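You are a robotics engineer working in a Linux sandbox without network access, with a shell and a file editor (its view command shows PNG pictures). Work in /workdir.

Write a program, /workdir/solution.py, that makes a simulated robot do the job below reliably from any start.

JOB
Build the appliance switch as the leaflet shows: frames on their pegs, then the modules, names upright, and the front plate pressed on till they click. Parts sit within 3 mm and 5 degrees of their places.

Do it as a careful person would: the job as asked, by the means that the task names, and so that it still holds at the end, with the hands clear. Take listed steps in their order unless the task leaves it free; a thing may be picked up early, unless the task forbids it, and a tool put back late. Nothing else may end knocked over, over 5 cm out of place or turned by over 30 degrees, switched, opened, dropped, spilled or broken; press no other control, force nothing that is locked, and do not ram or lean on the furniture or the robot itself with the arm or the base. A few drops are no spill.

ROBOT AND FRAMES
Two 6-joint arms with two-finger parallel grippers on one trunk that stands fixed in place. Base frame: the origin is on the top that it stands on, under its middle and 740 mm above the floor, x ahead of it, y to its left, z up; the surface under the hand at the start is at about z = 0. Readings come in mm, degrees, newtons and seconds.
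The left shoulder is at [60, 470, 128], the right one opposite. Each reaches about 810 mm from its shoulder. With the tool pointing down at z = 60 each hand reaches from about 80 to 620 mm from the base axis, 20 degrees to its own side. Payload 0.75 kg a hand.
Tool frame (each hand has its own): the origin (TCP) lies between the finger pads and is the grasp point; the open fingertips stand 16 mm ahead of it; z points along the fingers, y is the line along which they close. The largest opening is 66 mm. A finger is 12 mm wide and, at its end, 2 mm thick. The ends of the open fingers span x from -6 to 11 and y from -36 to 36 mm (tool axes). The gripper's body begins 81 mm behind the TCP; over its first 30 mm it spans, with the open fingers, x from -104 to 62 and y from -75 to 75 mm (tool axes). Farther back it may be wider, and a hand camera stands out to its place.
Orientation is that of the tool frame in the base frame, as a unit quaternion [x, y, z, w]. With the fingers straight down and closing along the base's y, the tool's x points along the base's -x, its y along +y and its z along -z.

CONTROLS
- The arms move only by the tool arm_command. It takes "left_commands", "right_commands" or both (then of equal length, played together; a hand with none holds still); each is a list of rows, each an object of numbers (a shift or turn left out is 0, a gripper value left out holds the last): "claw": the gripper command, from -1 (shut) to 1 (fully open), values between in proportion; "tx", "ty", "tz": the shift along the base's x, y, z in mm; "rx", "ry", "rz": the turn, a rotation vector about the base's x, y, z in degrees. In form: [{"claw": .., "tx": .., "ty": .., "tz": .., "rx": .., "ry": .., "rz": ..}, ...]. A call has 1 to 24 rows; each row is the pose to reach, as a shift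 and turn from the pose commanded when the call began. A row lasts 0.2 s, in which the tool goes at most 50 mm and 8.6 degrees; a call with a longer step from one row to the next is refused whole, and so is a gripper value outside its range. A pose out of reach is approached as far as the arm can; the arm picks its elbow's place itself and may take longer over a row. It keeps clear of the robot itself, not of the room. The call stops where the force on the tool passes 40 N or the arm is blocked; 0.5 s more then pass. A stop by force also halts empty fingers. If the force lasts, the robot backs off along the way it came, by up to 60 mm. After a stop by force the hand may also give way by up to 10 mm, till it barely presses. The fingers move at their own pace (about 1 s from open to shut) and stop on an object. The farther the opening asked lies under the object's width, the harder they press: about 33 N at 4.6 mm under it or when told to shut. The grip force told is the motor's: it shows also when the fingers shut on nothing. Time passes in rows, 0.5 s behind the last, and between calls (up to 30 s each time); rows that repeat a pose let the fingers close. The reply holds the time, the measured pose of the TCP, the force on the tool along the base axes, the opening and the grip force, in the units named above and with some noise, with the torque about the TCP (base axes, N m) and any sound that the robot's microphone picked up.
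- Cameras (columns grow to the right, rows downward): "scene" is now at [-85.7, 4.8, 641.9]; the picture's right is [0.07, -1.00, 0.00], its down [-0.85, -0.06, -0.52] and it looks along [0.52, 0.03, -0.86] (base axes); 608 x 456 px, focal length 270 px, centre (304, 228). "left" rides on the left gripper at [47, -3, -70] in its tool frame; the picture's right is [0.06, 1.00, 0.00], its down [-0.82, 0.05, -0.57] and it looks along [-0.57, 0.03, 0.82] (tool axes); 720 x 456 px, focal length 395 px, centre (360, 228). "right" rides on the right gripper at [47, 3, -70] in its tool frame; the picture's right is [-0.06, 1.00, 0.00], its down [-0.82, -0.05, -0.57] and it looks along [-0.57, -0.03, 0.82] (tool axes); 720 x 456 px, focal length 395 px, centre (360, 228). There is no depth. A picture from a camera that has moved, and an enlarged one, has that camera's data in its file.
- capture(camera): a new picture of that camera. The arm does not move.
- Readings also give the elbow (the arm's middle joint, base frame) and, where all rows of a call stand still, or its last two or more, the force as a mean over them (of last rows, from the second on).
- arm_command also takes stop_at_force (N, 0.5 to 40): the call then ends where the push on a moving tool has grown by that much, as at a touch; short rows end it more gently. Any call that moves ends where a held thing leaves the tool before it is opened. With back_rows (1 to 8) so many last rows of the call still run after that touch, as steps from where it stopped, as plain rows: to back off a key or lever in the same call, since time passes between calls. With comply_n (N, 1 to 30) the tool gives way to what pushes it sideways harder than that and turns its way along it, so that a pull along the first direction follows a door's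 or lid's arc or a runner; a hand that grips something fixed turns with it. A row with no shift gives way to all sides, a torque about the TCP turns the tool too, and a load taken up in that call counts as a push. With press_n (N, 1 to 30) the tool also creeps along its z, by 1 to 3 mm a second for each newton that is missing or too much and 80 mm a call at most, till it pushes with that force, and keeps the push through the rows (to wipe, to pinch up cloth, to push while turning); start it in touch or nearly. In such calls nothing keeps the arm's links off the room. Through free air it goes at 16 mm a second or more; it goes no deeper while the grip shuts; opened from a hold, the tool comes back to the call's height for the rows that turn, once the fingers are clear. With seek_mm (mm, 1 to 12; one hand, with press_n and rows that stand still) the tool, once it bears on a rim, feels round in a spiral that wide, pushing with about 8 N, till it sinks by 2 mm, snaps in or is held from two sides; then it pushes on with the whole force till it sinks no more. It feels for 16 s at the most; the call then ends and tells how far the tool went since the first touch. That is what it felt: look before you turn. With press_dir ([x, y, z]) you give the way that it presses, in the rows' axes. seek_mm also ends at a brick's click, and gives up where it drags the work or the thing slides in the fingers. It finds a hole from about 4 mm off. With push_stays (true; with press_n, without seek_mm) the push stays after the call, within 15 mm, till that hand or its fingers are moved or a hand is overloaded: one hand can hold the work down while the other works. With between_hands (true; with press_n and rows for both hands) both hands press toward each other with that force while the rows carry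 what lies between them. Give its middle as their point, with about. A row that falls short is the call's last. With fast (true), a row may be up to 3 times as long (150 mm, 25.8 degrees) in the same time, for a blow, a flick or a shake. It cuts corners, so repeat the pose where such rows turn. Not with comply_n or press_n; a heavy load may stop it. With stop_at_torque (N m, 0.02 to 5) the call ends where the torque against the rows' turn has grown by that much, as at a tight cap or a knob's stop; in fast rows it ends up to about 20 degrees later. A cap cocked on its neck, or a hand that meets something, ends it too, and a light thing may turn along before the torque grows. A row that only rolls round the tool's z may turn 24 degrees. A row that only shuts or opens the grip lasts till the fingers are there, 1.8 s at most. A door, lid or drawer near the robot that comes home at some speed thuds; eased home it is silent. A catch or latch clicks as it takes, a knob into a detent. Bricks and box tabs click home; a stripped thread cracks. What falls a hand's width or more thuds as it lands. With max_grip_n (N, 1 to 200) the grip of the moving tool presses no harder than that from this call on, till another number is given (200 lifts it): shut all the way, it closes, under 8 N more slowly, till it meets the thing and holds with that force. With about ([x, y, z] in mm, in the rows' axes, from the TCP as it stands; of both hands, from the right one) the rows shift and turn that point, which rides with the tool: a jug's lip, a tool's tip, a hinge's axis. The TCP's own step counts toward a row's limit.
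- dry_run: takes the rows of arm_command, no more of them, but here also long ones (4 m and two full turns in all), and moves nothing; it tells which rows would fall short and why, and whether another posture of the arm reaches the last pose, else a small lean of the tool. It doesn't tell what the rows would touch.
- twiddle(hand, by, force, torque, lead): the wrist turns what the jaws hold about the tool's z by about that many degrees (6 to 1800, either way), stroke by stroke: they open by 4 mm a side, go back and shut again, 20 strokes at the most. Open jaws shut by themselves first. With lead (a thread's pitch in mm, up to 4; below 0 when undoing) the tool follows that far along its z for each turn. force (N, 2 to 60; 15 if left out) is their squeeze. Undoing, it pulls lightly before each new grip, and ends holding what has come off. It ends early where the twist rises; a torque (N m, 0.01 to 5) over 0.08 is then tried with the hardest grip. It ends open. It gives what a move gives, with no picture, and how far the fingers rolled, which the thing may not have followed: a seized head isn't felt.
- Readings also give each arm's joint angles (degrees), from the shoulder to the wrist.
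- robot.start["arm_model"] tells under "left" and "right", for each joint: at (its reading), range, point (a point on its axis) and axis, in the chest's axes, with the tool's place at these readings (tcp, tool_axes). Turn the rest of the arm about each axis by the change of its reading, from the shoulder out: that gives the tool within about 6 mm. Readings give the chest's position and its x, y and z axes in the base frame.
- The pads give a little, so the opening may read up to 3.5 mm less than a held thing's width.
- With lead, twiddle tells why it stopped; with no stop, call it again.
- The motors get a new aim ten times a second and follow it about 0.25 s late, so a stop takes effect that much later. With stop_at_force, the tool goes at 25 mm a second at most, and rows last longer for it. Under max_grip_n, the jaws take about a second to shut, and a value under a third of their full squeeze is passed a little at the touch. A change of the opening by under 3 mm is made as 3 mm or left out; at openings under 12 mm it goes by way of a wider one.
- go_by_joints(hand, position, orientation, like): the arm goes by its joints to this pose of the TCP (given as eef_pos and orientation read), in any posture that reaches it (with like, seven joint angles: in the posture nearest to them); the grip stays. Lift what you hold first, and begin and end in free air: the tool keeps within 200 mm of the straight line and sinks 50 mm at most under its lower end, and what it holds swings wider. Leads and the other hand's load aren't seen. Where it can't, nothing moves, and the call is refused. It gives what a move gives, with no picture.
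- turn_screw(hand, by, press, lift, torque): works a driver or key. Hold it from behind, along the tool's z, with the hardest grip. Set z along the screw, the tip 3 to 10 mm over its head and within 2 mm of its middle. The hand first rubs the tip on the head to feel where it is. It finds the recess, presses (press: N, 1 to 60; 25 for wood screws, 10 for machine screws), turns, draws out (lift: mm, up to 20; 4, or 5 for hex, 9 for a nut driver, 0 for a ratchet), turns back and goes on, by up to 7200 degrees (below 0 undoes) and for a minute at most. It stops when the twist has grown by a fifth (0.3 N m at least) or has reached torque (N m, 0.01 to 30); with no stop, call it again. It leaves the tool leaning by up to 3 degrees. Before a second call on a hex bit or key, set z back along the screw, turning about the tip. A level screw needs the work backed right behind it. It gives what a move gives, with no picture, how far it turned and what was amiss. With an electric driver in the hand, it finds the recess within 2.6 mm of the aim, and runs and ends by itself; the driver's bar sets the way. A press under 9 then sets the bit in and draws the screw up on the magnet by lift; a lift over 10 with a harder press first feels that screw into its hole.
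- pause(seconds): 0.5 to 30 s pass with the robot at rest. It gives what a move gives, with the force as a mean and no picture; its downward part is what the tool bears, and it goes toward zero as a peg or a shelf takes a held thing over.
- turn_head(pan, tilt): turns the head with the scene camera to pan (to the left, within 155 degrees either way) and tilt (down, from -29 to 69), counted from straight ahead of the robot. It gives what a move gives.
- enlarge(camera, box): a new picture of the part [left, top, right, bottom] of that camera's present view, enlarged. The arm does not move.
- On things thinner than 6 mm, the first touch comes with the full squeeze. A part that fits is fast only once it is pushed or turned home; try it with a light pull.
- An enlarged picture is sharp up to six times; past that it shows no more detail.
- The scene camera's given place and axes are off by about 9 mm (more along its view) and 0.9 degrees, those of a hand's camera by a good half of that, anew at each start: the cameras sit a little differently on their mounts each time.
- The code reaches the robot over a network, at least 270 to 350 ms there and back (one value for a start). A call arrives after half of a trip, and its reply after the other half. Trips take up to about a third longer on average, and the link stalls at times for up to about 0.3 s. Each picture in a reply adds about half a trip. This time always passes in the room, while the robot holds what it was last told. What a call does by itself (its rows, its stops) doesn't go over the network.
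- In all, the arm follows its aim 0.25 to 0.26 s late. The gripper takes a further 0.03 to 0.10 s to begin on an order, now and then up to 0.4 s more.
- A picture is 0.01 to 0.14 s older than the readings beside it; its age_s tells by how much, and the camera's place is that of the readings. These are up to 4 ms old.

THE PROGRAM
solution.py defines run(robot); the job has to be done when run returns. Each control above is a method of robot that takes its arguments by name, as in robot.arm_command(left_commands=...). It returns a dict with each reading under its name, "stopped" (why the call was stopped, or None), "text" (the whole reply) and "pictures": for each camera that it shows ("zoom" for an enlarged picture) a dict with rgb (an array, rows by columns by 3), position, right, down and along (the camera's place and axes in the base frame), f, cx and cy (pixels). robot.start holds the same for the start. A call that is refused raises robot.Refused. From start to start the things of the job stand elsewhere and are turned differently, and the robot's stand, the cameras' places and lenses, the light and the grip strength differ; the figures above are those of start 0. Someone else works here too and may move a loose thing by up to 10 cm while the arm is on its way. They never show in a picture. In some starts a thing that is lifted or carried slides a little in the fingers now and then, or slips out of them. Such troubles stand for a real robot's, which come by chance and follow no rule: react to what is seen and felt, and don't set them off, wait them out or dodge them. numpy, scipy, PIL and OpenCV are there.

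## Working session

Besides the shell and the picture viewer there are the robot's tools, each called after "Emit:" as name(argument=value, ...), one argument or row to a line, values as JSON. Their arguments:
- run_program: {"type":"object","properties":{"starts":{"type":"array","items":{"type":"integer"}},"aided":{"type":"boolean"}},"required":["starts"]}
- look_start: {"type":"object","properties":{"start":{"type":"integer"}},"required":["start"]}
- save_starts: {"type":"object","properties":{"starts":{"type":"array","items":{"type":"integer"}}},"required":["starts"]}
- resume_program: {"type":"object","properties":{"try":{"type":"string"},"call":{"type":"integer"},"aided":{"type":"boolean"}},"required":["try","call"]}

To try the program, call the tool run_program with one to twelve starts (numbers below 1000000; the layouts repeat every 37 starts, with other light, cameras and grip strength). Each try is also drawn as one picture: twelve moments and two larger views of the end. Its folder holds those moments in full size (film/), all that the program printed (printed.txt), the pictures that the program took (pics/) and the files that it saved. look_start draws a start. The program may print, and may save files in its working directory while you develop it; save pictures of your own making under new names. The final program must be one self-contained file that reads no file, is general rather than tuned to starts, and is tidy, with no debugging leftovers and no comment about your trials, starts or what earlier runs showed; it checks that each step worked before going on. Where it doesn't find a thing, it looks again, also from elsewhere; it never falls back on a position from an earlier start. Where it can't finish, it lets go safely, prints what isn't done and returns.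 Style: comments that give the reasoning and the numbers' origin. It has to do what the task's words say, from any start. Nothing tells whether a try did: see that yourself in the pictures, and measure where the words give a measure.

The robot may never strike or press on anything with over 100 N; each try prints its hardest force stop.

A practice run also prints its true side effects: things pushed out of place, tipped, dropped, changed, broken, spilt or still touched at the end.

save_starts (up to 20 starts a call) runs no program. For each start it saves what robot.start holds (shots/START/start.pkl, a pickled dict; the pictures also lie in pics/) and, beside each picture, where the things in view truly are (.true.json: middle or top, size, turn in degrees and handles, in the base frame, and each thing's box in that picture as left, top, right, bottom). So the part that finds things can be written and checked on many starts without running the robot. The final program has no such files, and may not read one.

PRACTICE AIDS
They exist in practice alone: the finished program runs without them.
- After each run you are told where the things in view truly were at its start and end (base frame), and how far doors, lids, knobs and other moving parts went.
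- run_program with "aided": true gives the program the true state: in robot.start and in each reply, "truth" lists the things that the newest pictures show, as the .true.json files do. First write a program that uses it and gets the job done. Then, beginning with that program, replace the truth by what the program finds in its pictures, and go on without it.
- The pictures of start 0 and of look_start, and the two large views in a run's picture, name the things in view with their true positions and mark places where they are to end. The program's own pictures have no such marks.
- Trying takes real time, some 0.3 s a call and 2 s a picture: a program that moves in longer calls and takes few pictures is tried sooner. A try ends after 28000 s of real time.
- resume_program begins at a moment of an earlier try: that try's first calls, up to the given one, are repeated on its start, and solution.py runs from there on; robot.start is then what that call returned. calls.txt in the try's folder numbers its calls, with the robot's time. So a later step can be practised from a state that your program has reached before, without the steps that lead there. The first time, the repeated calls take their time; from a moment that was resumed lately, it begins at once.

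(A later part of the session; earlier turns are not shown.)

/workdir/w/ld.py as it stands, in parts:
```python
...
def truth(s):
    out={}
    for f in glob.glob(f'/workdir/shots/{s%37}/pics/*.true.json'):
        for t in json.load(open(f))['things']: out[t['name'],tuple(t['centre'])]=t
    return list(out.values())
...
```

View /workdir/start0/pics/000_scene.png

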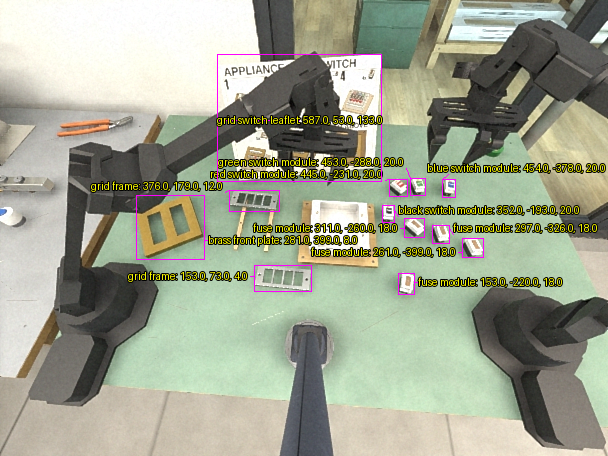

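```bash
cd /workdir; ls runs/011_start0 runs/011_start0/film runs/013_start1 shots | head -120; cat runs/011_start0/printed.txt | cut -c1-200 | head -150
```

```text
runs/011_start0:
calls.txt
film
film.png
log.pkl
pics
printed.txt
solution.py

runs/011_start0/film:
00_0s.png
01_28s.png
02_58s.png
03_90s.png
04_118s.png
05_146s.png
06_184s.png
07_229s.png
08_288s.png
09_384s.png
10_476s.png
11_586s.png

runs/013_start1:
calls.txt
film
film.png
log.pkl
pics
printed.txt
solution.py

shots:
0
1
10
11
12
13
14
15
16
17
18
19
2
20
21
22
23
24
25
26
27
28
29
3
30
31
32
33
34
35
36
4
5
6
7
8
9
0.8157290255360442
0.8571292830107808
0.7282495462674867
0.7974622262613702
0.8178933785750877
0.721394794347771
[295.41 -58.48  44.5 ] -90.10386366475929 2.0351920513187918 [-0.44 -0.03  0.24 -0.08 -0.82 -2.88 -0.   -0.01  0.07 -0.29 -0.22 -0.  ] [-1.81 -0.39  0.18  4.49 -0.84 -2.42  0.    0.29  0.01  0.15 -0.5
frame seen 0.7530808108109871 [ 5.12  0.43 -1.42 -0.04 -0.03  0.09] [0.05 0.12 0.19 0.15 0.33 0.09]
   at grasp [ 0.02  0.24  0.53  0.05 -0.03  0.11]  [0.39, -1.11, -3.6] open 66.0 []
   shut [ 0.04 -1.15  1.73 -0.29  0.1  -0.06]  [0.51, -1.78, -1.0] open 50.9 []
held 0.7068343632170544 [ 0.03  2.82 -1.13  0.76 -0.29  0.13] [0.03 0.08 0.1  0.11 0.23 0.07] 50.9
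 held 0.6306522431628212 [-0.07  0.07  0.2   0.11 -0.04 -0.05]
 box 0.8399765788350639 227 [ 1.01 -0.11 -0.01  0.07 -0.03  0.05] [0.07 0.21 0.09 0.18 0.07 0.08]
 held 0.6253867114853372 [ 0.01  0.   -0.03 -0.05  0.03 -0.01]
 box 0.7613795988907086 204 [ 0.03 -0.35  0.16  0.23  0.   -0.07] [0.09 0.32 0.14 0.26 0.06 0.11]
   aligned in 1 [-0.2   0.15 10.83 -0.42  0.13  0.19]  [-0.1, 0.4, 0.67] open 50.9 []
   down [ 0.69  0.65  8.13 -0.09 -0.18  0.22]  [-2.8, 6.01, 0.07] open 50.9 []
   down [ 0.38  0.95  6.33  0.07 -0.18  0.22]  [-0.53, 1.12, 3.93] open 50.9 []
   down [-0.83  2.07  1.53  0.07 -0.03  0.12]  [-0.63, -0.11, 1.43] open 50.9 []
   down [-0.42  1.37  0.13 -0.02  0.06  0.19]  [-3.6, 9.41, 1.4] open 50.9 []
   down [-0.32  1.17  0.13 -0.1  -0.02  0.2 ]  [-4.54, 8.92, 3.27] open 50.9 []
   6N [-0.33  1.28  0.04 -0.25 -0.19  0.22]  [2.95, -8.58, 7.08] open 50.9 []
   12N [-0.43  2.08 -0.26 -0.09 -0.2   0.06]  [2.1, -6.71, 10.37] open 50.9 []
   0N [-0.63  2.08 -0.16 -0.09 -0.18  0.22]  [-0.81, 0.81, -3.06] open 50.9 []
   open [-0.63  1.88 -0.46 -0.25 -0.19  0.22]  [2.5, -6.44, -0.42] open 55.9 []
   up [-1.44  3.75 10.13 -0.1  -0.15  0.46]  [-0.03, -0.92, -4.52] open 55.9 []
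 check 0.8404645280467085 0.601604576641145 [-0.68 -0.39  0.7   0.31  0.29  0.12] [0.06 0.15 0.3  0.22 0.41 0.1 ]
frame seen 0.7464091004262547 [ 4.24  2.76 -0.93 -0.06 -0.01 -0.26] [0.05 0.12 0.19 0.16 0.33 0.09]
   at grasp [ 0.31  0.63  0.14 -0.11  0.14  0.05]  [1.12, -0.6, 3.14] open 65.9 []
   shut [ 0.32  0.54  0.04 -0.19  0.06  0.06]  [1.66, 0.02, 4.26] open 50.9 []
held 0.6957220200732899 [-0.03  0.82  0.02  0.53 -0.41  0.14] [0.03 0.07 0.08 0.09 0.23 0.06] 50.9
 held 0.6088998527377985 [-0.07  0.06  0.14  0.1   0.11 -0.02]
 box 0.6252121389117954 500 [ 1.37  0.47  0.05  0.06  0.07 -0.03] [0.12 0.1  0.09 0.12 0.09 0.09]
 held 0.5786981945020493 [ 0.02  0.04 -0.01 -0.06 -0.04  0.  ]
 box 0.6790420388267336 664 [-0.17 -0.28 -0.1  -0.1  -0.3  -0.04] [0.04 0.08 0.06 0.1  0.06 0.06]
   aligned in 8 [-0.63 -0.02 11.3   0.04  0.07 -0.  ]  [1.4, -3.12, -0.86] open 50.9 []
   down [-0.55  1.    5.8   0.12 -0.01  0.01]  [1.29, -3.35, 2.01] open 50.9 []
   down [-0.25  1.02  2.6   0.13  0.    0.08]  [-0.12, -0.14, 2.19] open 50.9 []
   down [-0.15  1.02  0.6   0.13  0.    0.08]  [-0.3, -0.2, 3.84] open 50.9 []
   down [-0.15  1.03  0.21  0.04 -0.09  0.01]  [0.27, -0.32, 7.5] open 50.9 []
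   6N [-0.46  1.82  0.3   0.21 -0.08  0.09]  [-2.46, 4.37, 3.39] open 50.9 []
   12N [-0.46  1.92  0.3   0.29 -0.15  0.1 ]  [-0.97, 1.44, 8.63] open 50.9 []
   0N [-0.16  1.63  0.31  0.21 -0.23  0.19]  [2.23, -4.26, -0.27] open 50.9 []
   open [-0.06  1.63  0.41  0.13 -0.31  0.2 ]  [2.36, -4.16, -0.33] open 55.9 []
   up [ 0.13  2.9  12.71  0.05 -0.55  0.22]  [1.05, -0.73, -4.32] open 55.9 []
 check 0.6762882969774698 0.5806210519222677 [-0.26  0.25  0.49  0.51  0.17 -0.04] [0.06 0.16 0.3  0.23 0.44 0.11]
red 0.09388593519907591 0.0371263461556798 [  25.52   28.02   87.07   15.32   69.94 -112.4 ] [ 56.24  28.04  80.76   9.63  59.   -37.75]
red seen 0.8619645218127301 [ 5.56  1.03 -0.11  0.38  0.05 -0.14] [0.07 0.1  0.21 0.2  0.21 0.19]
   at grasp [-0.47  0.15 -0.24 -0.09  0.2   0.18]  [-8.07, -4.5, -0.18] open 52.0 []
   shut [-0.89  0.08 -0.06 -0.19  0.25  0.2 ]  [-8.02, -4.56, 0.1] open 32.8 []
held 0.6911872150548715 [ 0.25 -0.32 -0.35 -0.06  0.09 -0.18] [0.07 0.08 0.15 0.17 0.17 0.19] 32.8
 held 0.8089854139191865 [ 0.04  0.04 -0.08 -0.23 -0.05  0.01]
 box 0.5734875594936109 727 [ 0.69 -0.37 -1.52  0.17 -0.23  0.08] [0.09 0.11 0.16 0.14 0.08 0.1 ]
 held 0.7857239113151931 [ 0.02 -0.01  0.02  0.01 -0.06 -0.04]
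 box 0.5360528403381616 806 [-0.02 -0.11  0.4  -0.25 -0.   -0.05] [0.08 0.13 0.21 0.25 0.08 0.12]
   aligned in 8 [-0.02 -0.04 24.22  0.17  0.08  0.14]  [3.71, 6.3, 1.14] open 32.8 []
   down [ 0.3  -0.35 20.79 -0.08  0.18  0.05]  [-1.01, -2.6, 1.84] open 32.8 []
   down [-0.21  0.63 20.24  0.24  0.17 -0.05]  [2.59, 2.19, 9.4] open 32.8 []
   6N [-1.34 -0.86 16.07 -0.18  0.25  0.  ]  [0.05, 0.98, 1.0] open 32.8 []
   10N [-1.78 -0.51 15.28 -0.42  0.49  0.13]  [-0.53, -0.19, 3.5] open 32.8 []
   14N [-1.81 -1.5  13.85 -0.66  0.6  -0.02]  [1.38, 2.61, 6.49] open 32.8 []
   18N [-1.89 -2.38 10.06 -1.31  0.78  0.08]  [4.63, 8.21, 9.14] open 32.8 []
   23N [-2.   -2.49  9.83 -1.39  0.69  0.15]  [4.08, 8.62, 12.71] open 32.8 []
   28N [-1.99 -2.5   9.63 -1.31  0.61  0.13]  [4.97, 10.7, 16.26] open 32.8 []
   0N [-1.97 -2.38  9.36 -1.3   0.76  0.16]  [3.47, 5.18, -5.87] open 32.8 []
   open [-2.17 -0.99 12.47 -0.66  0.76 -0.01]  [2.62, 3.63, -3.01] open 43.8 []
 check 0.5087425330678339 0.7853290037847356 [ 1.47 -0.83 10.    0.35  4.59 -0.21] [0.08 0.15 0.24 0.34 0.35 0.25]
black 0.10562422957232623 0.044761626171776064 [ 36.86  11.53 114.02  16.25  46.07 118.4 ] [ 53.93  23.26  89.07  10.58  55.89 139.  ]
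black seen 0.9232165177127232 [ 3.41  2.63  0.67 -0.13  0.49  0.5 ] [0.04 0.07 0.2  0.33 0.22 0.13]
   at grasp [ 1.05  0.57 -0.28  0.27 -0.39 -0.08]  [3.02, 2.75, -0.71] open 51.8 []
   shut [ 1.37  0.17 -0.33  0.02 -0.42 -0.24]  [2.01, 1.57, -0.17] open 32.8 []
held 0.7698510783584634 [-0.03 -1.12 -0.37  0.    0.13 -0.3 ] [0.07 0.04 0.21 0.38 0.3  0.12] 32.8
 held 0.7451079238405891 [ 0.02 -0.01 -0.27  0.91 -0.08  0.15]
 box 0.46707264438222146 990 [-1.87  0.71 -0.5   0.03  0.49 -0.37] [0.09 0.09 0.15 0.13 0.14 0.09]
 held 0.7476179510846435 [-0.03 -0.08  0.05 -0.61  0.13 -0.2 ]
 box 0.44219283331455633 1074 [ 0.15  0.2  -0.05  0.21 -0.04 -0.09] [0.08 0.07 0.12 0.12 0.11 0.08]
   aligned in 4 [-0.11 -0.09 25.37  0.03  0.04 -0.03]  [4.39, 6.39, -0.93] open 32.8 []
   down [-0.07  0.03 21.99  0.33 -0.13 -0.28]  [0.84, 2.07, 3.88] open 32.8 []
   down [ 0.03  0.53 21.98  0.33 -0.12 -0.28]  [-1.91, -2.51, 5.07] open 32.8 []
   6N [ 0.16 -0.29 21.39  0.41 -0.24 -0.15]  [2.11, 2.85, 5.15] open 32.8 []
   10N [-0.34 -1.08 20.8  -0.   -0.3  -0.14]  [2.59, 4.31, 8.44] open 32.8 []
   14N [-0.53 -1.99 17.07 -0.25 -0.24 -0.  ]  [5.31, 8.18, 8.75] open 32.8 []
   18N [-0.59 -2.56 14.51 -0.73 -0.07  0.1 ]  [3.54, 5.61, 8.65] open 32.8 []
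   23N [-0.75 -3.26 13.95 -0.98 -0.15  0.18]  [6.51, 9.84, 14.47] open 32.8 []
   28N [-0.7  -3.44 13.72 -1.22 -0.05  0.21]  [3.11, 5.71, 15.77] open 32.8 []
   0N [-0.42 -3.32 13.71 -0.96  0.2  -0.01]  [2.04, 1.93, -3.21] open 32.8 []
   open [-0.12 -2.43 14.39 -0.56  0.31 -0.34]  [1.48, 1.64, -2.95] open 43.8 []
 check 0.4744592602913961 0.8317586771108962 [ 2.81 -1.01 13.74  1.08  2.81 -0.  ] [0.08 0.05 0.33 0.29 0.38 0.18]
blue 0.5536828677821641 0.4043774213328404 [ -2.76  16.46 111.39  37.2   55.43  72.74] [ 47.33  15.08 106.44  31.8   39.94 116.08]
blue seen 0.8385708956655942 [ 2.7   1.97  2.04 -0.39  0.45  0.12] [0.05 0.06 0.23 0.23 0.25 0.16]
   at grasp [-0.53 -0.37  0.06  0.12  0.12  0.04]  [4.18, -0.6, -2.06] open 51.8 []
   shut [-0.62  0.37 -0.55  0.09 -0.03 -0.02]  [5.31, -0.26, -0.63] open 32.8 []
held 0.7178127616258412 [ 0.01  0.18 -0.61  0.87 -0.01  0.02] [0.06 0.09 0.18 0.36 0.25 0.12] 32.8
 held 0.8539702082021267 [ 0.   -0.06  0.17 -0.09  0.04 -0.03]
 box 0.45971638894831995 966 [-1.76  1.03  0.27 -0.06  0.46  0.08] [0.09 0.08 0.15 0.14 0.13 0.11]
 held 0.8386068392074371 [ 0.03 -0.03 -0.1  -0.09 -0.11 -0.06]
 box 0.4712509100202696 1022 [ 0.2  -0.15 -0.22  0.23  0.04 -0.27] [0.07 0.06 0.12 0.13 0.1  0.09]
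   aligned in 8 [ 0.21 -0.23 25.04  0.2  -0.17  0.11]  [-4.13, -4.77, -0.72] open 32.8 []
   down [ 0.52 -0.23 23.42  0.35 -0.28 -0.21]  [0.7, -0.3, 4.08] open 32.8 []
   down [-0.16 -0.04 20.93  0.11  0.05  0.13]  [-4.41, -7.04, -0.16] open 32.8 []
   down [ 0.48 -0.05 18.6   0.26 -0.11 -0.03]  [0.9, -0.47, 3.23] open 32.8 []
   down [-0.04 -0.04 17.16  0.08 -0.12  0.04]  [-0.28, -1.61, 4.35] open 32.8 []
   down [ 0.22  0.16 16.07  0.38 -0.29 -0.12]  [0.74, -0.51, 5.64] open 32.8 []
   down [ 0.31  0.2  15.89  0.32 -0.34  0.37]  [-4.85, -6.52, 4.2] open 32.8 []
   6N [ 0.18  0.1  15.77  0.24 -0.46  0.51]  [1.52, 2.87, 3.99] open 32.8 []
   10N [-0.27  0.04 15.24  0.07 -0.51  0.75]  [2.98, 4.85, 6.13] open 32.8 []
   14N [-0.22 -1.03 12.48 -0.34 -0.44  0.85]  [4.15, 6.11, 7.13] open 32.8 []
   18N [-0.08 -2.37 10.24 -0.74 -0.18  0.84]  [3.62, 6.92, 9.23] open 32.8 []
   23N [-0.18 -2.37 10.14 -0.74 -0.18  0.84]  [8.64, 12.86, 13.39] open 32.8 []
   28N [-0.25 -2.47 10.   -0.93 -0.39  1.04]  [6.67, 12.23, 15.23] open 32.9 []
   0N [-0.14 -2.3   9.64 -0.67 -0.31  0.96]  [5.56, 4.54, -3.72] open 32.8 []
   open [-0.45 -0.44 12.38  0.08  0.02  0.54]  [3.99, 4.04, -2.43] open 43.8 []
 check 0.4575252530949692 0.7907740585918157 [ 1.39 -0.87 10.04  0.21  5.3  -0.07] [0.09 0.09 0.41 0.39 0.4  0.21]
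green 0.4843638283060444 0.4259710761222033 [  10.9    22.1   101.22   34.8    61.17 -107.49] [ 45.47  12.58 109.32  32.63  40.47 -66.3 ]
green seen 0.8651286788326005 [ 4.76 -0.08  0.33  0.36 -0.16 -0.18] [0.04 0.16 0.17 0.17 0.21 0.23]
   at grasp [-0.69  0.16  0.12  0.31 -0.14  0.23]  [1.41, -0.1, 2.9] open 51.8 []
   shut [-1.18  1.17  0.02  0.31 -0.13  0.23]  [1.01, -0.11, 2.68] open 32.8 []
held 0.7106604667850583 [ 0.11 -0.74 -0.42 -0.23  0.16 -0.19] [0.04 0.11 0.11 0.15 0.18 0.24] 32.8
 held 0.7210216639138148 [ 0.03 -0.   -0.03 -0.16 -0.1  -0.05]
 box 0.5995586652176313 625 [ 0.83 -0.46 -0.31  0.   -0.21 -0.14] [0.08 0.17 0.09 0.16 0.1  0.11]
 held 0.7237286869328566 [-0.01  0.09 -0.11 -0.11  0.08 -0.07]
 box 0.5699579076102655 707 [-0.13 -0.36 -0.11 -0.02 -0.03 -0.04] [0.07 0.14 0.07 0.14 0.07 0.09]
   aligned in 8 [-1.09 -0.02 25.43  0.03  0.11  0.33]  [-2.93, -2.63, -2.71] open 32.8 []
   down [ 0.11  0.29 22.08 -0.08  0.07  0.12]  [0.25, 0.53, 3.22] open 32.8 []
   down [ 0.02  1.02 21.69  0.16  0.   -0.  ]  [-0.16, -0.98, 6.57] open 32.8 []
   6N [-1.21  0.29 20.78  0.01  0.12  0.19]  [0.22, 0.56, 5.1] open 32.8 []
   10N [-1.53  0.23 20.63 -0.32  0.17  0.14]  [0.8, 1.49, 7.78] open 32.8 []
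   14N [-1.63  0.23 20.53 -0.32  0.17  0.14]  [4.45, 6.55, 12.83] open 32.8 []
   18N [-1.83  0.24 20.42 -0.34  0.15  0.21]  [3.5, 6.34, 15.14] open 32.8 []
   23N [-2.07 -2.15 13.67 -1.4   0.27  0.74]  [7.24, 9.8, 13.53] open 32.8 []
   28N [-2.12 -2.54 13.34 -1.58  0.31  0.66]  [6.25, 11.31, 16.51] open 32.8 []
   0N [-2.12 -2.44 13.24 -1.58  0.31  0.66]  [1.79, 1.02, -5.9] open 32.8 []
   open [-1.77  0.5  17.43 -0.25  0.43  0.01]  [1.99, 2.05, -4.09] open 43.8 []
 check 0.47871189963860306 0.19469075460576105 [ 0.61 -3.12 -0.1   0.15  0.63 -0.29] [0.13 0.85 0.6  1.06 0.97 1.02]
fuse 0.0 0.0 [ 69.7   -4.09 133.21   0.    50.88  -7.3 ] [ 65.6   31.68  73.66   0.    74.66 -24.29]
fuse seen 0.8757480937663981 [ 5.    2.46  0.82 -0.09 -0.21 -0.34] [0.05 0.07 0.22 0.17 0.28 0.17]
   at grasp [ 0.28 -0.1   0.2  -0.02 -0.01  0.04]  [0.96, 0.47, 3.22] open 51.8 []
   shut [ 0.09  0.19  0.1  -0.02 -0.01  0.04]  [0.25, -1.27, 3.6] open 32.8 []
held 0.7752869381383424 [-0.11 -0.69 -0.85 -0.18 -0.28 -0.18] [0.05 0.06 0.15 0.13 0.25 0.14] 32.8
 held 0.7236838266207842 [ 0.   -0.07  0.18 -0.06 -0.02  0.04]
 box 0.33514680692087384 976 [ 0.62  2.64 -0.52 -0.21 -0.25  0.05] [0.11 0.15 0.23 0.31 0.13 0.17]
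 held 0.7312795823226143 [-0.01 -0.01 -0.01 -0.07  0.03 -0.01]
 box 0.33173184648355747 1085 [-0.03  0.34 -0.17  0.01 -0.03 -0.01] [0.09 0.12 0.16 0.16 0.11 0.18]
   aligned in 5 [ 0.07 -0.11 24.69 -0.11 -0.1   0.12]  [1.28, 4.49, -2.59] open 32.8 []
   down [-0.62 -0.29 22.53 -0.12  0.06 -0.07]  [-1.63, -3.53, 2.26] open 32.8 []
   down [-0.59 -0.51 22.57  0.37 -0.13  0.04]  [1.45, 5.77, 10.54] open 32.8 []
   6N [-0.58 -0.41 22.57  0.37 -0.13  0.05]  [-1.08, -3.53, 3.97] open 32.8 []
   10N [-0.58 -0.59 22.5   0.45 -0.06 -0.12]  [0.88, 1.7, 10.99] open 32.8 []
   14N [-0.57 -0.68 22.53  0.54  0.02 -0.13]  [1.87, 4.44, 16.3] open 32.8 []
   18N [-0.49 -1.48 22.01  0.38  0.02 -0.13]  [-1.05, -3.76, 16.15] open 32.8 []
```

```bash
cd /workdir; cat w/x3.py w/x4.py w/x5.py | cut -c1-260; cat runs/012_start0/printed.txt | cut -c1-200 | head -70; head -c 1500 runs/011_start0/calls.txt
```

```text
def run(robot):
    A=[Arm(robot,'left'),Arm(robot,'right')]; log=[]; rng=np.random.default_rng(1)
    for qs in (np.array([20,5,100,0,72,0.]),np.array([15,35,55,0,90,0.])):
        if qs[1]>20: qs[0]=0
        cmd=[]
        for a in A:
            T=chain(a.side,qs)[0]; T=shifted(T,Z*(170-T[2,3]))
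            r=robot.go_by_joints(hand=a.name,position=list(map(float,T[:3,3])),orientation=list(map(float,Rotation.from_matrix(T[:3,:3]).as_quat()))); cmd.append(joints_for(a.side,T))
        q0=[c.copy() for c in cmd]
        for i in range(70):
            kind=('ramp' if i%10>=5 else 'jump') if i%7!=6 else 'still'
            rows={}
            for k,a in enumerate(A):
                d=(rng.normal(size=6)*np.array([.8,1.2,.8,.8,.8,.8])-(cmd[k]-q0[k])*.3)*(kind!='still')
                sh=[1,1,1,1] if kind!='ramp' else [.25,.5,.75,1,1,1,1]
                rows[a.name+'_commands']=[dict(zip(("tx","ty","tz","rx","ry","rz"),map(float,gap(chain(a.side,cmd[k]+d*s)[0],chain(a.side,cmd[k])[0])))) for s in sh]
                cmd[k]=cmd[k]+d
            try: r=robot.arm_command(**rows)
            except robot.Refused as e: print(e); return
            for a in A: a.take(r)
            log.append((kind,np.array(cmd),np.array([a.q for a in A]),np.array([np.delete(r[a.name+'_joint angles'],2) for a in A])))
    pickle.dump(log,open('sysid.pkl','wb'))
def say(*a): print(*a)
def fit(p,shape,m,tag):
    SHOTS[-1]['fits'].append((tag,shape,m.T,m.score)); return m
def grasp(z,flip,lean):
    R=attitude(flip,lean); return pose(np.array([0,0,z+5*abs(np.sin(np.radians(lean)))])-R@TIP,R)
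def extra(reply_text):
    return [l for l in reply_text.split('\n') if not l.startswith(('left_','right_','chest','head','t:','left joints','right joints'))]
def status(a,tag,ref=None):
    t=TRACE[-1][-1]; f=[l for l in t.split('\n') if l.startswith(a.name+'_wrist_force') or l.startswith(a.name+'_mean')]
    print('  ',tag,gap(a.T,ref) if ref is not None else '',f[-1].split(':')[1],'open',a.opening,extra(t))
def pick(a,kind,T0,G,wide):
    a.open_to(wide)
    pre=T0@G@pose((0,0,-45))
    a.move(shifted(a.T,Z*max(0,130-a.T[2,3]))); a.move(shifted(pre,Z*70)); a.move(pre,3)
    p=a.look(); m=fit(p,SHAPES[kind],search(p,SHAPES[kind],[T0],15,(8,8,2,1,1,5)),kind); print(kind,'seen',m.score,gap(m.T,T0),np.sqrt(np.diag(m.spread)))
    T=m.T@G
    a.move(T@pose((0,0,-14)),1.5,15); a.move(T,0.8,5,5); status(a,'at grasp',T)
    a.open_to(0); status(a,'shut',T)
    a.move(shifted(T,Z*12),3,6); a.move(shifted(T,Z*110),8)
    p=a.look(); m=fit(p,SHAPES[kind],search(p,SHAPES[kind],[a.T@inv(G)],4,(3,3,3,4,4,4)),'held'); print('held',m.score,gap(m.T,a.T@inv(G)),np.sqrt(np.diag(m.spread)),a.opening)
    return inv(a.T)@m.T
def place(a,kind,H,box,built,local,heights,depth):
    goal=box@local
    a.move(shifted(goal@inv(H),Z*(depth+45)),8)
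    for h in heights:
        a.move(shifted(goal@inv(H),Z*(depth+h)),1.0,8,5)
        p=a.look(); T=a.T
        m=fit(p,SHAPES[kind],refine(p,SHAPES[kind],T@H,(2,2,2,3,3,3),moved(built,box)),'held'); print(' held',m.score,gap(m.T,T@H)); H=inv(T)@m.T
        p.blockers+=moved(SHAPES[kind],m.T)
        m=fit(p,built,search(p,built,[box],6,(3,3,2,.7,.7,.7)),'box'); print(' box',m.score,m.points,gap(m.T,box),np.sqrt(np.diag(m.spread))); box=m.T; goal=box@local
    T=goal@inv(H)
    n=len(TRACE); a.move(shifted(T,Z*(depth+heights[-1])),0.6,3,8); status(a,'aligned in %d'%(len(TRACE)-n),T)
    h=depth+heights[-1]
    for i in range(12):
        a.follow(a.line(a.T,shifted(T,Z*(h-4)),2),True); status(a,'down',T)
        h2=gap(a.T,T)[2]
        if h2>h-1: break
        h=h2
    return T,box,H
def check(a,kind,box,built,local):
    p=a.look(); 
    m=fit(p,built,search(p,built,[box],6,(3,3,2,.7,.7,.7),moved(SHAPES[kind],box@local)),'box'); box=m.T
    m2=fit(p,SHAPES[kind],search(p,SHAPES[kind],[box@local],5,(3,3,3,3,3,3),moved(built,box)),'placed'); print(' check',m.score,m2.score,gap(inv(box)@m2.T,local),np.sqrt(np.diag(m2.spread)))
    return inv(box)@m2.T
def run(robot):
    try: go(robot)
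    finally: dump()
def go(robot):
    L,R=Arm(robot,'left'),Arm(robot,'right'); things=robot.start['truth']
    box=pose((285,-52,BOX_TOP),rot(Z*-90)); sight=[]
    def park(a): a.move(shifted(a.T,Z*max(0,150-a.T[2,3]))); a.move(pose((230,-430*a.side,230),attitude(0)))
    for a,o in((R,L),(L,R)):
        park(o)
        for d,yaw,lean in((230,10,-5),(200,70,-15),(220,130,-12)):
            a.move(a.view(box[:3,3],d,attitude(yaw*a.side,lean))); p=a.look()
            m=fit(p,BOX,search(p,BOX,[nudge(box,np.r_[0,0,0,0,0,k]) for k in(-5,0,5)],35,(20,20,15,5,5,5)),'box'); print(m.score); sight.append((a,a.q,m,p.T))
    box,worst=calibrate((L,R),sight,box); print(box[:3,3],heading(box[:3,0]),worst,L.error,R.error)
    park(L); P=[]
    for flip,lean in((180,0),(180,-15),(180,-30),(0,15),(0,30)):
        R.open_to(40); T=box@pose((62,0,0))@grasp(-5*abs(np.sin(np.radians(lean))),flip,lean)
        R.move(shifted(T,Z*90)); R.move(shifted(T,Z*30),2); p=R.look(); m=fit(p,BOX,search(p,BOX,[box],6,(2,2,2,.5,.5,.5)),'box'); print(flip,lean,m.score,gap(m.T,box)); T=m.T@inv(box)@T
        R.open_to(0); n=len(TRACE); R.move(shifted(T,Z*12),.8,4,8); status(R,'aligned %d'%(len(TRACE)-n),T); h=12
        for i in range(8):
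            R.follow(R.line(R.T,shifted(T,Z*(h-4)),2),True); h2=gap(R.T,T)[2]
            if h2>h-1: break
            h=h2
        status(R,'touch',T)
        for F in(6,12,18,24,0):
            R.push(-F*Z); status(R,'%dN'%F,T); P.append((flip,lean,F,R.q,R.lead.copy(),TRACE[-1][-1]))
        if lean in(0,30):
            r=robot.arm_command(right_commands=[{}]*6,press_n=20,press_dir=[0,0,-1]); R.take(r); TRACE.append(('right',0,0,0,R.q,r['text'])); status(R,'press_n',T); R.doubt[:]=.3
        R.move(shifted(T,Z*40),6,8)
    pickle.dump(P,open('push.pkl','wb'))
def go(robot):
    R=revive(robot,'right',ERR,ST['mount'],ST['bench'],ST['lead']); box=ST['box']; H=ST['H']
    built=list(BOX)+moved(FRAME,pose((0,30,0)))+moved(FRAME,pose((0,-30,0))); local=pose((-37.5,30,8)); S=SHAPES['red']
    T=box@local@inv(H)
    def h(): return (apply(R.T,TIP)-apply(T,TIP))[2]
    def see(tag):
        p=R.look(); m=fit(p,S,refine(p,S,R.T@H,(2,2,2,3,3,3),moved(built,box)),'held'); p.blockers+=moved(S,m.T)
        b=fit(p,built,refine(p,built,box,(1,1,1,.4,.4,.4),reaches=(5,3.5,2.5,2)),'box')
        rel=inv(b.T@local)@m.T
        print('   SEE',tag,round(m.score,2),round(b.score,2),'foot',apply(rel,(0,0,-22)),'rot',rotvec(rel[:3,:3]),'slip',gap(inv(R.T)@m.T,H)); return inv(R.T)@m.T
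    for d in ((0,0),(1,0),(-1,0),(0,1),(0,-1),(2,0),(-2,0)):
        off=box[:3,:3]@np.r_[d,0]; print('offset',d)
        R.move(shifted(T,Z*26+off),1.0,3,3)
        hh=h()
        for i in range(5):
            R.follow(R.line(R.T,shifted(T,Z*max(hh-4,13)+off),2),True); status(R,'down',T); 
            stuck=h()>hh-1; hh=h()
            if hh<15 or stuck and i>1: break
        H=see('end'); T=box@local@inv(H)
        R.move(shifted(T,Z*28+off),3,4,2,True)
    print('deep')
    R.move(shifted(T,Z*26),1.0,3,3); hh=h()
    for i in range(10):
        R.follow(R.line(R.T,shifted(T,Z*(hh-5)),2),True); status(R,'down',T); hh=h()
    see('deep')
    for F in (8,12,16,20,24,28,32,36):
        R.push(-F*Z,R.reading_for(shifted(T,Z*h()))); status(R,'%dN'%F,T)
        if R.clicks: break
    see('pushed')
    R.push(0*Z,R.q); status(R,'0N',T); R.open_to(44); R.move(shifted(R.T,Z*15),4,4,1); R.move(T@pose((0,0,-45)),8); R.look()
offset (0, 0)
   down [-0.7   0.59 21.58  0.17  0.26 -0.02]  [1.08, 1.59, 3.2] o 32.8 lead [ 0.01  0.55  0.33 -0.28  0.04  0.32] []
   down [-0.27  0.42 18.34 -0.01  0.27 -0.13]  [0.63, 1.24, 2.92] o 32.8 lead [ 0.01  0.52  0.69 -0.27 -0.42 -0.08] []
   down [-0.56 -0.06 15.48  0.15  0.2   0.14]  [-1.44, -1.24, 4.29] o 32.8 lead [ 0.04  0.77  0.37 -0.38 -0.2   0.1 ] []
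   down [-0.46 -0.1  15.04  0.06  0.15 -0.03]  [-1.61, -4.14, 4.09] o 32.8 lead [ 0.22  0.81  0.47 -0.23 -0.38  0.2 ] []
   SEE end 0.8 0.5 foot [ 0.76  1.07 -7.34] rot [-0.64  0.24  0.07] slip [ 0.14  0.04 -0.1  -0.14  0.37  0.01]
offset (1, 0)
   down [-0.95 -1.49 21.76 -0.04  0.16  0.26]  [-2.21, -2.73, 1.12] o 32.8 lead [ 0.    0.69  0.22 -0.12 -0.12  0.14] []
   down [-0.09 -1.36 18.82 -0.14  0.13 -0.09]  [0.38, 0.62, 2.54] o 32.8 lead [ 0.01  0.66  0.59 -0.04 -0.46  0.04] []
   down [-0.15 -1.02 15.66  0.17  0.13 -0.31]  [0.37, 0.33, 4.23] o 32.8 lead [ 0.03  0.75  0.29 -0.09 -0.   -0.4 ] []
   down [-0.14 -1.02 15.57  0.18  0.1  -0.16]  [-1.82, -3.38, 4.66] o 32.8 lead [ 0.26  0.88  0.45 -0.2  -0.29 -0.32] []
   SEE end 0.8 0.48 foot [ 0.77  1.24 -7.08] rot [-0.28  1.41 -0.14] slip [-0.18 -0.01  0.09  0.01 -0.94 -0.  ]
offset (-1, 0)
   down [ 0.56  0.7  21.89 -0.09  0.13 -0.05]  [-1.05, -0.47, 2.06] o 32.8 lead [-0.11  0.54  0.57 -0.01 -0.3  -0.19] []
   down [ 0.16  1.15 21.12  0.14  0.    0.15]  [0.04, -0.17, 8.38] o 32.8 lead [ 0.26  0.84  0.67 -0.1  -0.47 -0.04] []
   down [ 0.06  1.05 20.92  0.14  0.01  0.07]  [-0.31, -1.88, 7.16] o 32.8 lead [ 0.25  0.87  0.68 -0.17 -0.52  0.27] []
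   SEE end 0.8 0.49 foot [-1.04  1.85 -1.53] rot [-0.15  0.76  0.04] slip [-0.08  0.   -0.06  0.05 -0.37  0.02]
offset (0, 1)
   down [ 1.33 -0.46 22.33 -0.12  0.17  0.04]  [-0.56, -1.21, 1.83] o 32.8 lead [ 0.3   0.5   0.53 -0.07 -0.31 -0.08] []
   down [-0.02  0.92 20.67  0.27  0.06  0.06]  [0.95, 1.65, 8.0] o 32.8 lead [ 0.14  0.86  0.45 -0.29 -0.15  0.02] []
   down [-0.02  0.92 20.67  0.27  0.06  0.06]  [-0.14, 2.29, 9.5] o 32.8 lead [-0.27  0.95  0.63 -0.24 -0.42  0.  ] []
   SEE end 0.79 0.5 foot [-0.52  1.56 -1.85] rot [-0.52  0.52  0.12] slip [ 0.01 -0.   -0.01  0.03  0.07  0.01]
offset (0, -1)
   down [-0.38  0.91 23.24  0.33 -0.25 -0.23]  [0.61, 1.34, 2.82] o 32.8 lead [-0.01  0.85  0.47  0.16  0.07 -0.49] []
   down [-0.38  1.09 21.63  0.25 -0.17 -0.22]  [0.48, 1.41, 3.22] o 32.8 lead [-0.    0.76  0.59  0.15 -0.08 -0.51] []
   down [-0.55  0.59 20.54  0.26 -0.22  0.08]  [2.09, 2.61, 6.37] o 32.8 lead [ 0.02  0.85  0.52  0.12 -0.11 -0.17] []
   down [-0.45  0.42 20.37  0.35 -0.14 -0.  ]  [2.41, 2.63, 8.99] o 32.8 lead [ 0.07  0.98  0.53 -0.01 -0.15  0.04] []
   SEE end 0.78 0.49 foot [-0.33  1.22 -2.09] rot [-0.16  0.58 -0.04] slip [ 0.01  0.   -0.   -0.04  0.06  0.03]
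offset (2, 0)
   down [ 0.19 -2.08 22.66  0.21 -0.15 -0.18]  [0.65, 1.6, 2.86] o 32.8 lead [ 0.02  0.87  0.11  0.02  0.27 -0.1 ] []
   down [-1.1  -1.12 18.94  0.3   0.2   0.07]  [-1.51, -1.38, 1.9] o 32.8 lead [-0.02  0.72  0.27 -0.33  0.13  0.01] []
   down [-0.67 -0.93 16.74  0.46  0.01  0.09]  [-1.2, -0.67, 2.28] o 32.8 lead [ 0.    0.88  0.27 -0.41  0.17  0.43] []
   down [-0.56 -0.84 16.23  0.45  0.02  0.01]  [-0.4, -0.93, 3.74] o 32.8 lead [-0.    0.94  0.44 -0.37 -0.07  0.26] []
   SEE end 0.8 0.5 foot [ 0.87  0.9  -6.43] rot [-0.52  1.34  0.19] slip [-0.04  0.03  0.01 -0.14 -0.37 -0.1 ]
offset (-2, 0)
   down [-0.09  2.43 23.27  0.41 -0.21  0.32]  [0.6, 1.98, 2.96] o 32.8 lead [-0.19  0.93  0.02 -0.11  0.38  0.22] []
   down [-0.47  1.98 22.34  0.16 -0.09  0.17]  [-5.29, -8.82, 2.74] o 32.8 lead [-0.04  0.98  0.03 -0.09 -0.16  0.35] []
   down [ 0.36  3.68 22.32  0.64 -0.1  -0.01]  [1.66, 3.09, 8.0] o 32.8 lead [ 0.07  0.95  0.55 -0.3   0.03  0.35] []
   SEE end 0.81 0.49 foot [-3.72  2.13 -0.1 ] rot [ 0.01  1.45 -0.1 ] slip [-0.1  -0.03 -0.06  0.16 -0.47  0.03]
deep
   down [ 0.6   0.08 22.74  0.14 -0.17 -0.18]  [0.39, 0.36, 2.62] o 32.8 lead [ 0.    0.77  0.38  0.18  0.02 -0.4 ] []
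   down [-0.9  -0.16 16.68 -0.24  0.32  0.34]  [-2.37, -2.62, 0.53] o 32.8 lead [-0.    0.43  0.59 -0.14 -0.47  0.13] []
   down [-0.39  0.06 15.1  -0.01  0.25  0.13]  [-0.34, -0.22, 6.55] o 32.8 lead [ 0.05  0.76  0.88 -0.27 -0.84  0.33] []
   down [-0.18 -0.04 14.7  -0.01  0.25  0.12]  [0.32, -0.24, 9.13] o 32.8 lead [ 0.28  0.79  1.01 -0.24 -1.03  0.35] []
   down [-0.14 -0.03 14.6   0.07  0.16  0.1 ]  [0.17, 0.11, 8.9] o 32.8 lead [ 0.28  0.88  0.9  -0.22 -0.9   0.31] []
   down [-0.14 -0.13 14.5   0.07  0.16  0.1 ]  [-0.15, -0.77, 8.85] o 32.8 lead [ 0.28  0.93  0.87 -0.22 -0.89  0.34] []
   down [-0.32 -0.21 13.53  0.15  0.23  0.09]  [0.68, 0.81, 7.74] o 32.8 lead [ 0.31  0.93  0.69 -0.36 -0.68  0.43] []
   down [-0.32 -0.21 13.43  0.15  0.23  0.09]  [0.82, -0.01, 8.3] o 32.8 lead [ 0.32  0.99  0.77 -0.37 -0.82  0.37] []
   down [-0.32 -0.21 13.23  0.15  0.23  0.09]  [0.53, 0.33, 9.0] o 32.8 lead [ 0.32  0.98  0.76 -0.37 -0.81  0.37] []
   down [-0.16 -0.18 12.26  0.31  0.23 -0.01]  [-0.04, -1.12, 7.53] o 32.8 lead [ 0.36  1.02  0.52 -0.48 -0.46  0.39] []
   SEE deep 0.8 0.38 foot [ 1.11  0.75 -9.57] rot [-0.24 -0.43  0.03] slip [ 0.17  0.04 -0.05 -0.12  0.73  0.01]
   8N [-0.33 -0.16 12.01 -0.27 -0.    0.23]  [-1.55, -2.63, 4.28] o 32.8 lead [-0.07  1.13  1.03 -0.27  0.34  0.09] []
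   12N [-1.52 -0.19  8.9  -0.36  0.08  0.21]  [3.04, 6.99, 8.15] o 32.8 lead [-0.18  1.48  1.   -0.47  1.    0.  ] []
   16N [-1.53 -0.01  7.6  -0.45  0.15  0.29]  [2.18, 5.24, 13.14] o 32.8 lead [-0.18  1.94  1.71 -0.66  0.81  0.02] []
   20N [-1.87 -0.76  3.6  -0.68  0.39  0.29]  [1.85, 5.25, 14.8] o 32.8 lead [-0.14  2.18  1.92 -0.93  1.12  0.09] []
   24N [-1.92 -1.02  0.67 -0.78  0.31  0.25]  [3.0, 8.46, 18.39] o 32.8 lead [-0.18  2.73  2.31 -0.95  1.24 -0.07] ['heard: snap']
   28N [-1.86 -1.01  0.57 -0.69  0.18  0.47]  [5.56, 12.14, 27.16] o 32.8 lead [-0.18  3.44  2.77 -1.1   1.27  0.1 ] []
   32N [-1.86 -1.01  0.57 -0.69  0.18  0.47]  [6.1, 11.91, 29.9] o 32.8 lead [-0.18  3.91  3.1  -1.29  1.56  0.1 ] []
   36N [-1.86 -1.11  0.57 -0.69  0.18  0.47]  [7.19, 14.53, 33.44] o 32.8 lead [-0.17  4.39  3.4  -1.48  1.87  0.11] []
   SEE pushed 0.69 0.36 foot [  0.29  -0.79 -21.29] rot [0.49 1.13 0.39] slip [-0.58 -0.13  0.05  0.47 -1.62  0.22]
   0N [-1.92 -0.77  0.3  -0.53  0.17  0.46]  [-0.04, 1.73, -4.06] o 32.8 lead [ 0.02 -0.09  0.04 -0.1   0.1   0.08] []
1 4.5 s arm_command
2 7.5 s arm_command
3 7.9 s capture
4 12.3 s arm_command
5 12.6 s capture
6 17.1 s arm_command
7 17.5 s capture
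8 23.3 s arm_command
9 28.0 s arm_command
10 28.4 s capture
11 32.7 s arm_command
12 33.1 s capture
13 37.6 s arm_command
14 37.9 s capture
15 40.5 s arm_command
16 44.3 s arm_command
17 46.5 s arm_command
18 46.8 s capture
19 49.1 s arm_command
20 51.3 s arm_command
21 52.7 s arm_command
22 54.1 s arm_command
23 55.6 s arm_command
24 57.6 s arm_command
25 59.5 s arm_command
26 61.7 s arm_command
27 62.0 s capture
28 65.0 s arm_command
29 67.2 s arm_command
30 68.7 s arm_command
31 69.0 s capture
32 71.7 s arm_command
33 73.1 s arm_command
34 73.4 s capture
35 75.4 s arm_command
36 77.5 s arm_command
37 79.5 s arm_command
38 81.6 s arm_command
39 83.6 s arm_command
40 85.7 s arm_command
41 87.7 s arm_command
42 89.7 s arm_command
43 91.8 s arm_command
44 93.0 s arm_command
45 95.0 s arm_command
46 96.9 s arm_command
47 98.1 s arm_command
48 98.5 s capture
49 100.0 s arm_command
50 103.5 s arm_command
51 105.5 s arm_command
52 105.8 s capture
53 108.2 s arm_command
54 109.6 s arm_command
55 111.7 s arm_command
56 113.4 s arm_command
57 115.3 s arm_command
58 117.5 s arm_command
59 117.9 s capture
60 121.5 s arm_command
61 123.8 s arm_command
62 125.2 s arm_command
63 126.7 s arm_command
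64 128.1 s arm_command
65 128.5 s capture
66 131.3 s arm_command
67 131.7 s capture
68 134.1 s arm_command
69 135.5 s arm_command
70 136.9 s arm_command
71 138.4 s
```

```bash
cd /workdir; cat > w/t17.py <<'E'
exec(open('/workdir/w/ld.py').read())
for s in range(37):
    tr=truth(s); o=[]
    for t in sorted(tr,key=lambda t:t['name']):
        n=t['name']
        if 'module' in n:
            if t['tilt']>5: o.append('%s(%d,%d) tilt%d z%d'%(n[:4],t['centre'][0],t['centre'][1],t['tilt'],t['centre'][2]))
        elif 'frame' in n: o.append('F(%d,%d,%d)y%dt%d'%(*t['centre'],t['yaw'],t['tilt']))
        elif 'plate' in n: o.append('P(%d,%d,%d)y%dt%d'%(*t['centre'],t['yaw'],t['tilt']))
        elif 'leaf' in n: o.append('L(%d,%d)y%d'%(*t['centre'][:2],t['yaw']))
        else: o.append('%s(%d,%d)y%d'%(n[:6],*t['centre'][:2],t.get('yaw',0)))
    print(s,len(tr),' '.join(o))
E
python3 w/t17.py; cat shots/0/pics/*scene*.true.json | head -c 2500
```

```text
0 12 P(281,399,8)y30t0 F(153,73,4)y-92t0 F(376,179,12)y-93t0 L(587,53)y-79
1 12 blac(323,-117) tilt84 z12 blue(331,-318) tilt84 z12 P(331,490,8)y-83t0 fuse(114,-25) tilt84 z12 fuse(175,-335) tilt84 z12 F(136,190,4)y-91t0 F(429,266,4)y-82t0 L(551,-31)y-92
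2 13 blac(362,-115) tilt84 z12 P(426,473,8)y31t0 fuse(279,-99) tilt84 z12 fuse(189,-154) tilt84 z12 F(143,152,4)y-115t0 F(279,266,12)y-88t0 L(529,12)y-86 insula(640,-460)y-90
3 14 blue(353,-416) tilt84 z12 P(238,377,8)y-121t0 fuse(177,-284) tilt84 z12 fuse(178,-378) tilt84 z12 F(152,118,4)y-77t0 F(451,149,4)y-72t0 L(572,-197)y-83 insula(640,-560)y-90 red (373,-346) tilt84 z12 valve (265,825)y-90
4 13 P(382,532,8)y-18t0 fuse(184,-65) tilt84 z12 F(106,280,4)y-89t0 F(319,282,12)y-91t7 L(496,35)y-85 insula(590,-410)y-90
5 12 P(307,397,8)y23t0 fuse(207,-264) tilt84 z12 F(211,198,12)y-91t0 F(295,215,12)y-90t0 L(467,-77)y-97
6 12 blac(316,-162) tilt84 z12 P(261,421,8)y-4t0 F(94,224,4)y-66t0 F(297,200,12)y-92t0 L(513,51)y-74
7 12 P(351,508,8)y-29t0 fuse(255,-168) tilt84 z12 F(124,193,4)y-70t0 F(364,267,12)y-85t0 L(557,158)y-104
8 13 blue(434,-301) tilt84 z12 P(288,482,8)y150t0 fuse(248,-115) tilt84 z12 F(122,182,4)y-65t0 F(428,282,4)y-71t0 L(598,118)y-92 insula(640,-460)y-90
9 12 P(275,460,8)y-12t0 F(240,251,12)y-94t0 F(426,283,4)y-129t0 L(518,-24)y-97 red (334,-254) tilt84 z12
10 12 P(234,362,8)y-120t0 fuse(229,-358) tilt84 z12 F(165,167,4)y-111t0 F(318,147,12)y-89t0 L(531,15)y-84
11 12 blac(297,-160) tilt84 z12 P(304,401,8)y-56t0 fuse(233,-267) tilt84 z12 F(115,208,4)y-68t0 F(295,215,12)y-90t0 L(501,-123)y-105
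12 12 P(268,551,8)y-21t0 F(136,301,4)y-54t0 F(317,369,11)y-78t6 L(515,197)y-91 red (350,-193) tilt84 z12
13 12 blac(350,-120) tilt84 z12 P(332,464,8)y-74t0 fuse(262,-111) tilt84 z12 F(167,256,4)y-64t0 F(359,247,12)y-96t0 L(550,162)y-88 red (435,-134) tilt84 z12
14 12 blue(353,-334) tilt84 z12 P(370,467,8)y-37t0 fuse(161,-118) tilt84 z12 gree(409,-179) tilt84 z12 F(145,178,4)y-118t0 F(321,265,12)y-90t0 L(531,122)y-83
15 12 blue(482,-325) tilt84 z12 P(300,453,8)y-145t0 F(177,232,4)y-53t0 F(334,249,12)y-90t0 L(597,57)y-86
16 12 blac(369,-158) tilt84 z12 P(279,412,8)y-102t0 F(152,85,4)y-97t0 F(317,215,12)y-89t0 L(568,53)y-95
17 12 P(386,353,8)y-101t0 fuse(177,-287) tilt84 z12 fuse(358,-435) tilt84 z12 F(205,167,9)y-97t10 F(417,138,4)y-80t0 L(545,-161)y-90
18 12 P(261,408,8)y166t0 fuse(316,-435) tilt84 z12 F(140,55,4)y-105t0 F(432,178,4)y-60t0 L(516,-124)y-86
19 13 P(280,429,8)y30t0 fuse(236,-238) tilt84 z12 F(97,119,4)y-111t0 F(328,235,12)y-85t0 L(555,15)y-86 insula(590,-510)y-90
20 13 blue(352,-406) tilt84 z12 P(286,440,8)y-151t0 fuse(248,-462) tilt84 z12 F(136,58,4)y-81t0 F(365,131,12)y-98t7 L(582,-75)y-85 insula(640,-560)y-90
21 12 blue(357,-280) tilt84 z12 P(316,477,8)y-74t0 fuse(263,-235) tilt84 z12 gree(339,-197) tilt84 z12 F(162,263,4)y-93t0 F(341,250,12)y-89t0 L(525,64)y-83
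22 11 P(252,441,8)y-178t0 fuse(149,-218) tilt84 z12 F(146,241,4)y-77t0 F(288,233,12)y-91t7 L(568,102)y-80 red (346,-240) tilt84 z12
23 11 blac(403,-227) tilt84 z12 P(284,393,8)y-91t0 fuse(152,-311) tilt84 z12 fuse(290,-351) tilt84 z12 F(194,186,8)y-96t9 F(370,197,12)y-87t7 L(594,-63)y-96 red (434,-375) tilt84 z12
24 12 blac(343,-121) tilt84 z12 blue(373,-324) tilt84 z12 P(263,478,8)y-65t0 F(160,281,4)y-77t0 F(244,231,12)y-89t7 L(546,138)y-98
25 12 P(329,471,8)y138t0 fuse(212,-312) tilt84 z12 F(134,241,4)y-100t0 L(542,-85)y-79 insula(590,-510)y-90 red (327,-287) tilt84 z12
26 13 blue(337,-413) tilt84 z12 P(333,387,8)y-128t0 fuse(235,-196) tilt84 z12 F(145,99,4)y-86t0 F(293,149,12)y-87t0 L(560,-95)y-103 insula(640,-560)y-90
27 12 blue(448,-393) tilt84 z12 P(253,348,8)y62t0 fuse(255,-246) tilt84 z12 fuse(240,-361) tilt84 z12 F(150,96,4)y-109t0 F(314,147,12)y-90t0 L(543,-111)y-87
28 13 P(345,428,8)y-79t0 fuse(215,-240) tilt84 z12 gree(300,-232) tilt84 z12 F(95,198,4)y-88t0 F(194,268,11)y-81t6 L(504,-22)y-87 insula(590,-510)y-90
29 12 blac(348,-110) tilt84 z12 P(301,455,8)y118t0 F(151,262,4)y-91t0 F(345,265,12)y-90t0 L(518,-41)y-93
30 13 blac(366,-199) tilt84 z12 P(281,400,8)y-3t0 gree(350,-290) tilt84 z12 F(259,197,12)y-88t7 F(362,131,12)y-98t5 L(558,-7)y-82 insula(640,-560)y-90
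31 12 P(302,401,8)y172t0 fuse(252,-346) tilt84 z12 F(173,180,4)y-118t0 F(382,168,10)y-88t10 L(600,9)y-97 red (473,-259) tilt84 z12
32 12 P(415,535,8)y147t0 fuse(228,-68) tilt84 z12 fuse(190,-131) tilt84 z12 F(128,260,4)y-101t0 F(301,332,12)y-92t0 L(518,184)y-86
33 12 blac(336,-126) tilt84 z12 P(310,426,8)y-91t0 fuse(113,-128) tilt84 z12 F(149,286,9)y-75t7 F(295,265,12)y-90t0 L(519,-74)y-91
34 12 blac(326,-119) tilt84 z12 P(409,497,8)y168t0 fuse(218,-119) tilt84 z12 fuse(96,-180) tilt84 z12 F(164,248,11)y-87t13 F(325,233,9)y-88t10 L(519,-43)y-97
35 13 P(324,361,8)y135t0 fuse(184,-225) tilt84 z12 fuse(159,-364) tilt84 z12 fuse(97,-315) tilt84 z12 F(109,141,4)y-95t0 F(295,165,12)y-90t0 L(482,-67)y-92 insula(590,-560)y-90
36 13 blac(319,-158) tilt84 z12 P(401,451,8)y-84t0 fuse(158,-165) tilt84 z12 F(91,157,4)y-58t0 F(351,229,8)y-90t10 L(527,101)y-81 insula(590,-510)y-90
{"time_s": 0.0, "things": [{"name": "grid frame", "centre": [153.0, 73.0, 4.0], "size": [132.0, 52.0, 8.0], "yaw": -92.0, "tilt": 0, "foot_top_z": [0.0, 8.0], "box": [254, 265, 311, 291]}, {"name": "grid frame", "centre": [376.0, 179.0, 12.0], "size": [132.0, 52.0, 8.0], "yaw": -93.0, "tilt": 0, "foot_top_z": [8.0, 16.0], "box": [229, 190, 279, 211]}, {"name": "red switch module", "centre": [445.0, -231.0, 20.0], "size": [24.0, 45.0, 39.0], "yaw": -48.0, "tilt": 0, "foot_top_z": [0.0, 39.0], "box": [389, 179, 407, 196]}, {"name": "fuse module", "centre": [153.0, -220.0, 18.0], "size": [24.0, 45.0, 37.0], "yaw": -103.0, "tilt": 0, "foot_top_z": [0.0, 37.0], "box": [398, 273, 414, 294]}, {"name": "black switch module", "centre": [352.0, -193.0, 20.0], "size": [24.0, 45.0, 39.0], "yaw": -92.0, "tilt": 0, "foot_top_z": [0.0, 39.0], "box": [382, 205, 394, 222]}, {"name": "fuse module", "centre": [311.0, -260.0, 18.0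], "size": [24.0, 45.0, 37.0], "yaw": -48.0, "tilt": 0, "foot_top_z": [0.0, 37.0], "box": [404, 218, 424, 237]}, {"name": "blue switch module", "centre": [454.0, -378.0, 20.0], "size": [24.0, 45.0, 39.0], "yaw": -98.0, "tilt": 0, "foot_top_z": [0.0, 39.0], "box": [442, 179, 455, 197]}, {"name": "fuse module", "centre": [297.0, -326.0, 18.0], "size": [24.0, 45.0, 37.0], "yaw": -82.0, "tilt": 0, "foot_top_z": [0.0, 37.0], "box": [432, 225, 449, 243]}, {"name": "green switch module", "centre": [453.0, -288.0, 20.0], "size": [24.0, 45.0, 39.0], "yaw": -80.0, "tilt": 0, "foot_top_z": [0.0, 39.0], "box": [410, 178, 425, 195]}, {"name": "fuse module", "centre": [261.0, -399.0, 18.0], "size": [24.0, 45.0, 37.0], "yaw": -78.0, "tilt": 0, "foot_top_z": [0.0, 37.0], "box": [462, 238, 483, 257]}, {"name": "brass front plate", "centre": [281.0, 399.0, 8.0], "size": [146.0, 146.0, 15.0], "yaw": 30.0, "tilt": 0, "foot_top_z": [0.0, 15.0], "box": [136, 195, 204, 259]}, {"name": "grid switch leaflet", "centre": [587.0, 53.0, 133.0], "size": [420.0, 193.0, 265.0], "yaw": -79.0, "tilt": 0, "foot_top_z": [0.0, 265.0], "box": [217, 54, 381, 181]}]}
```

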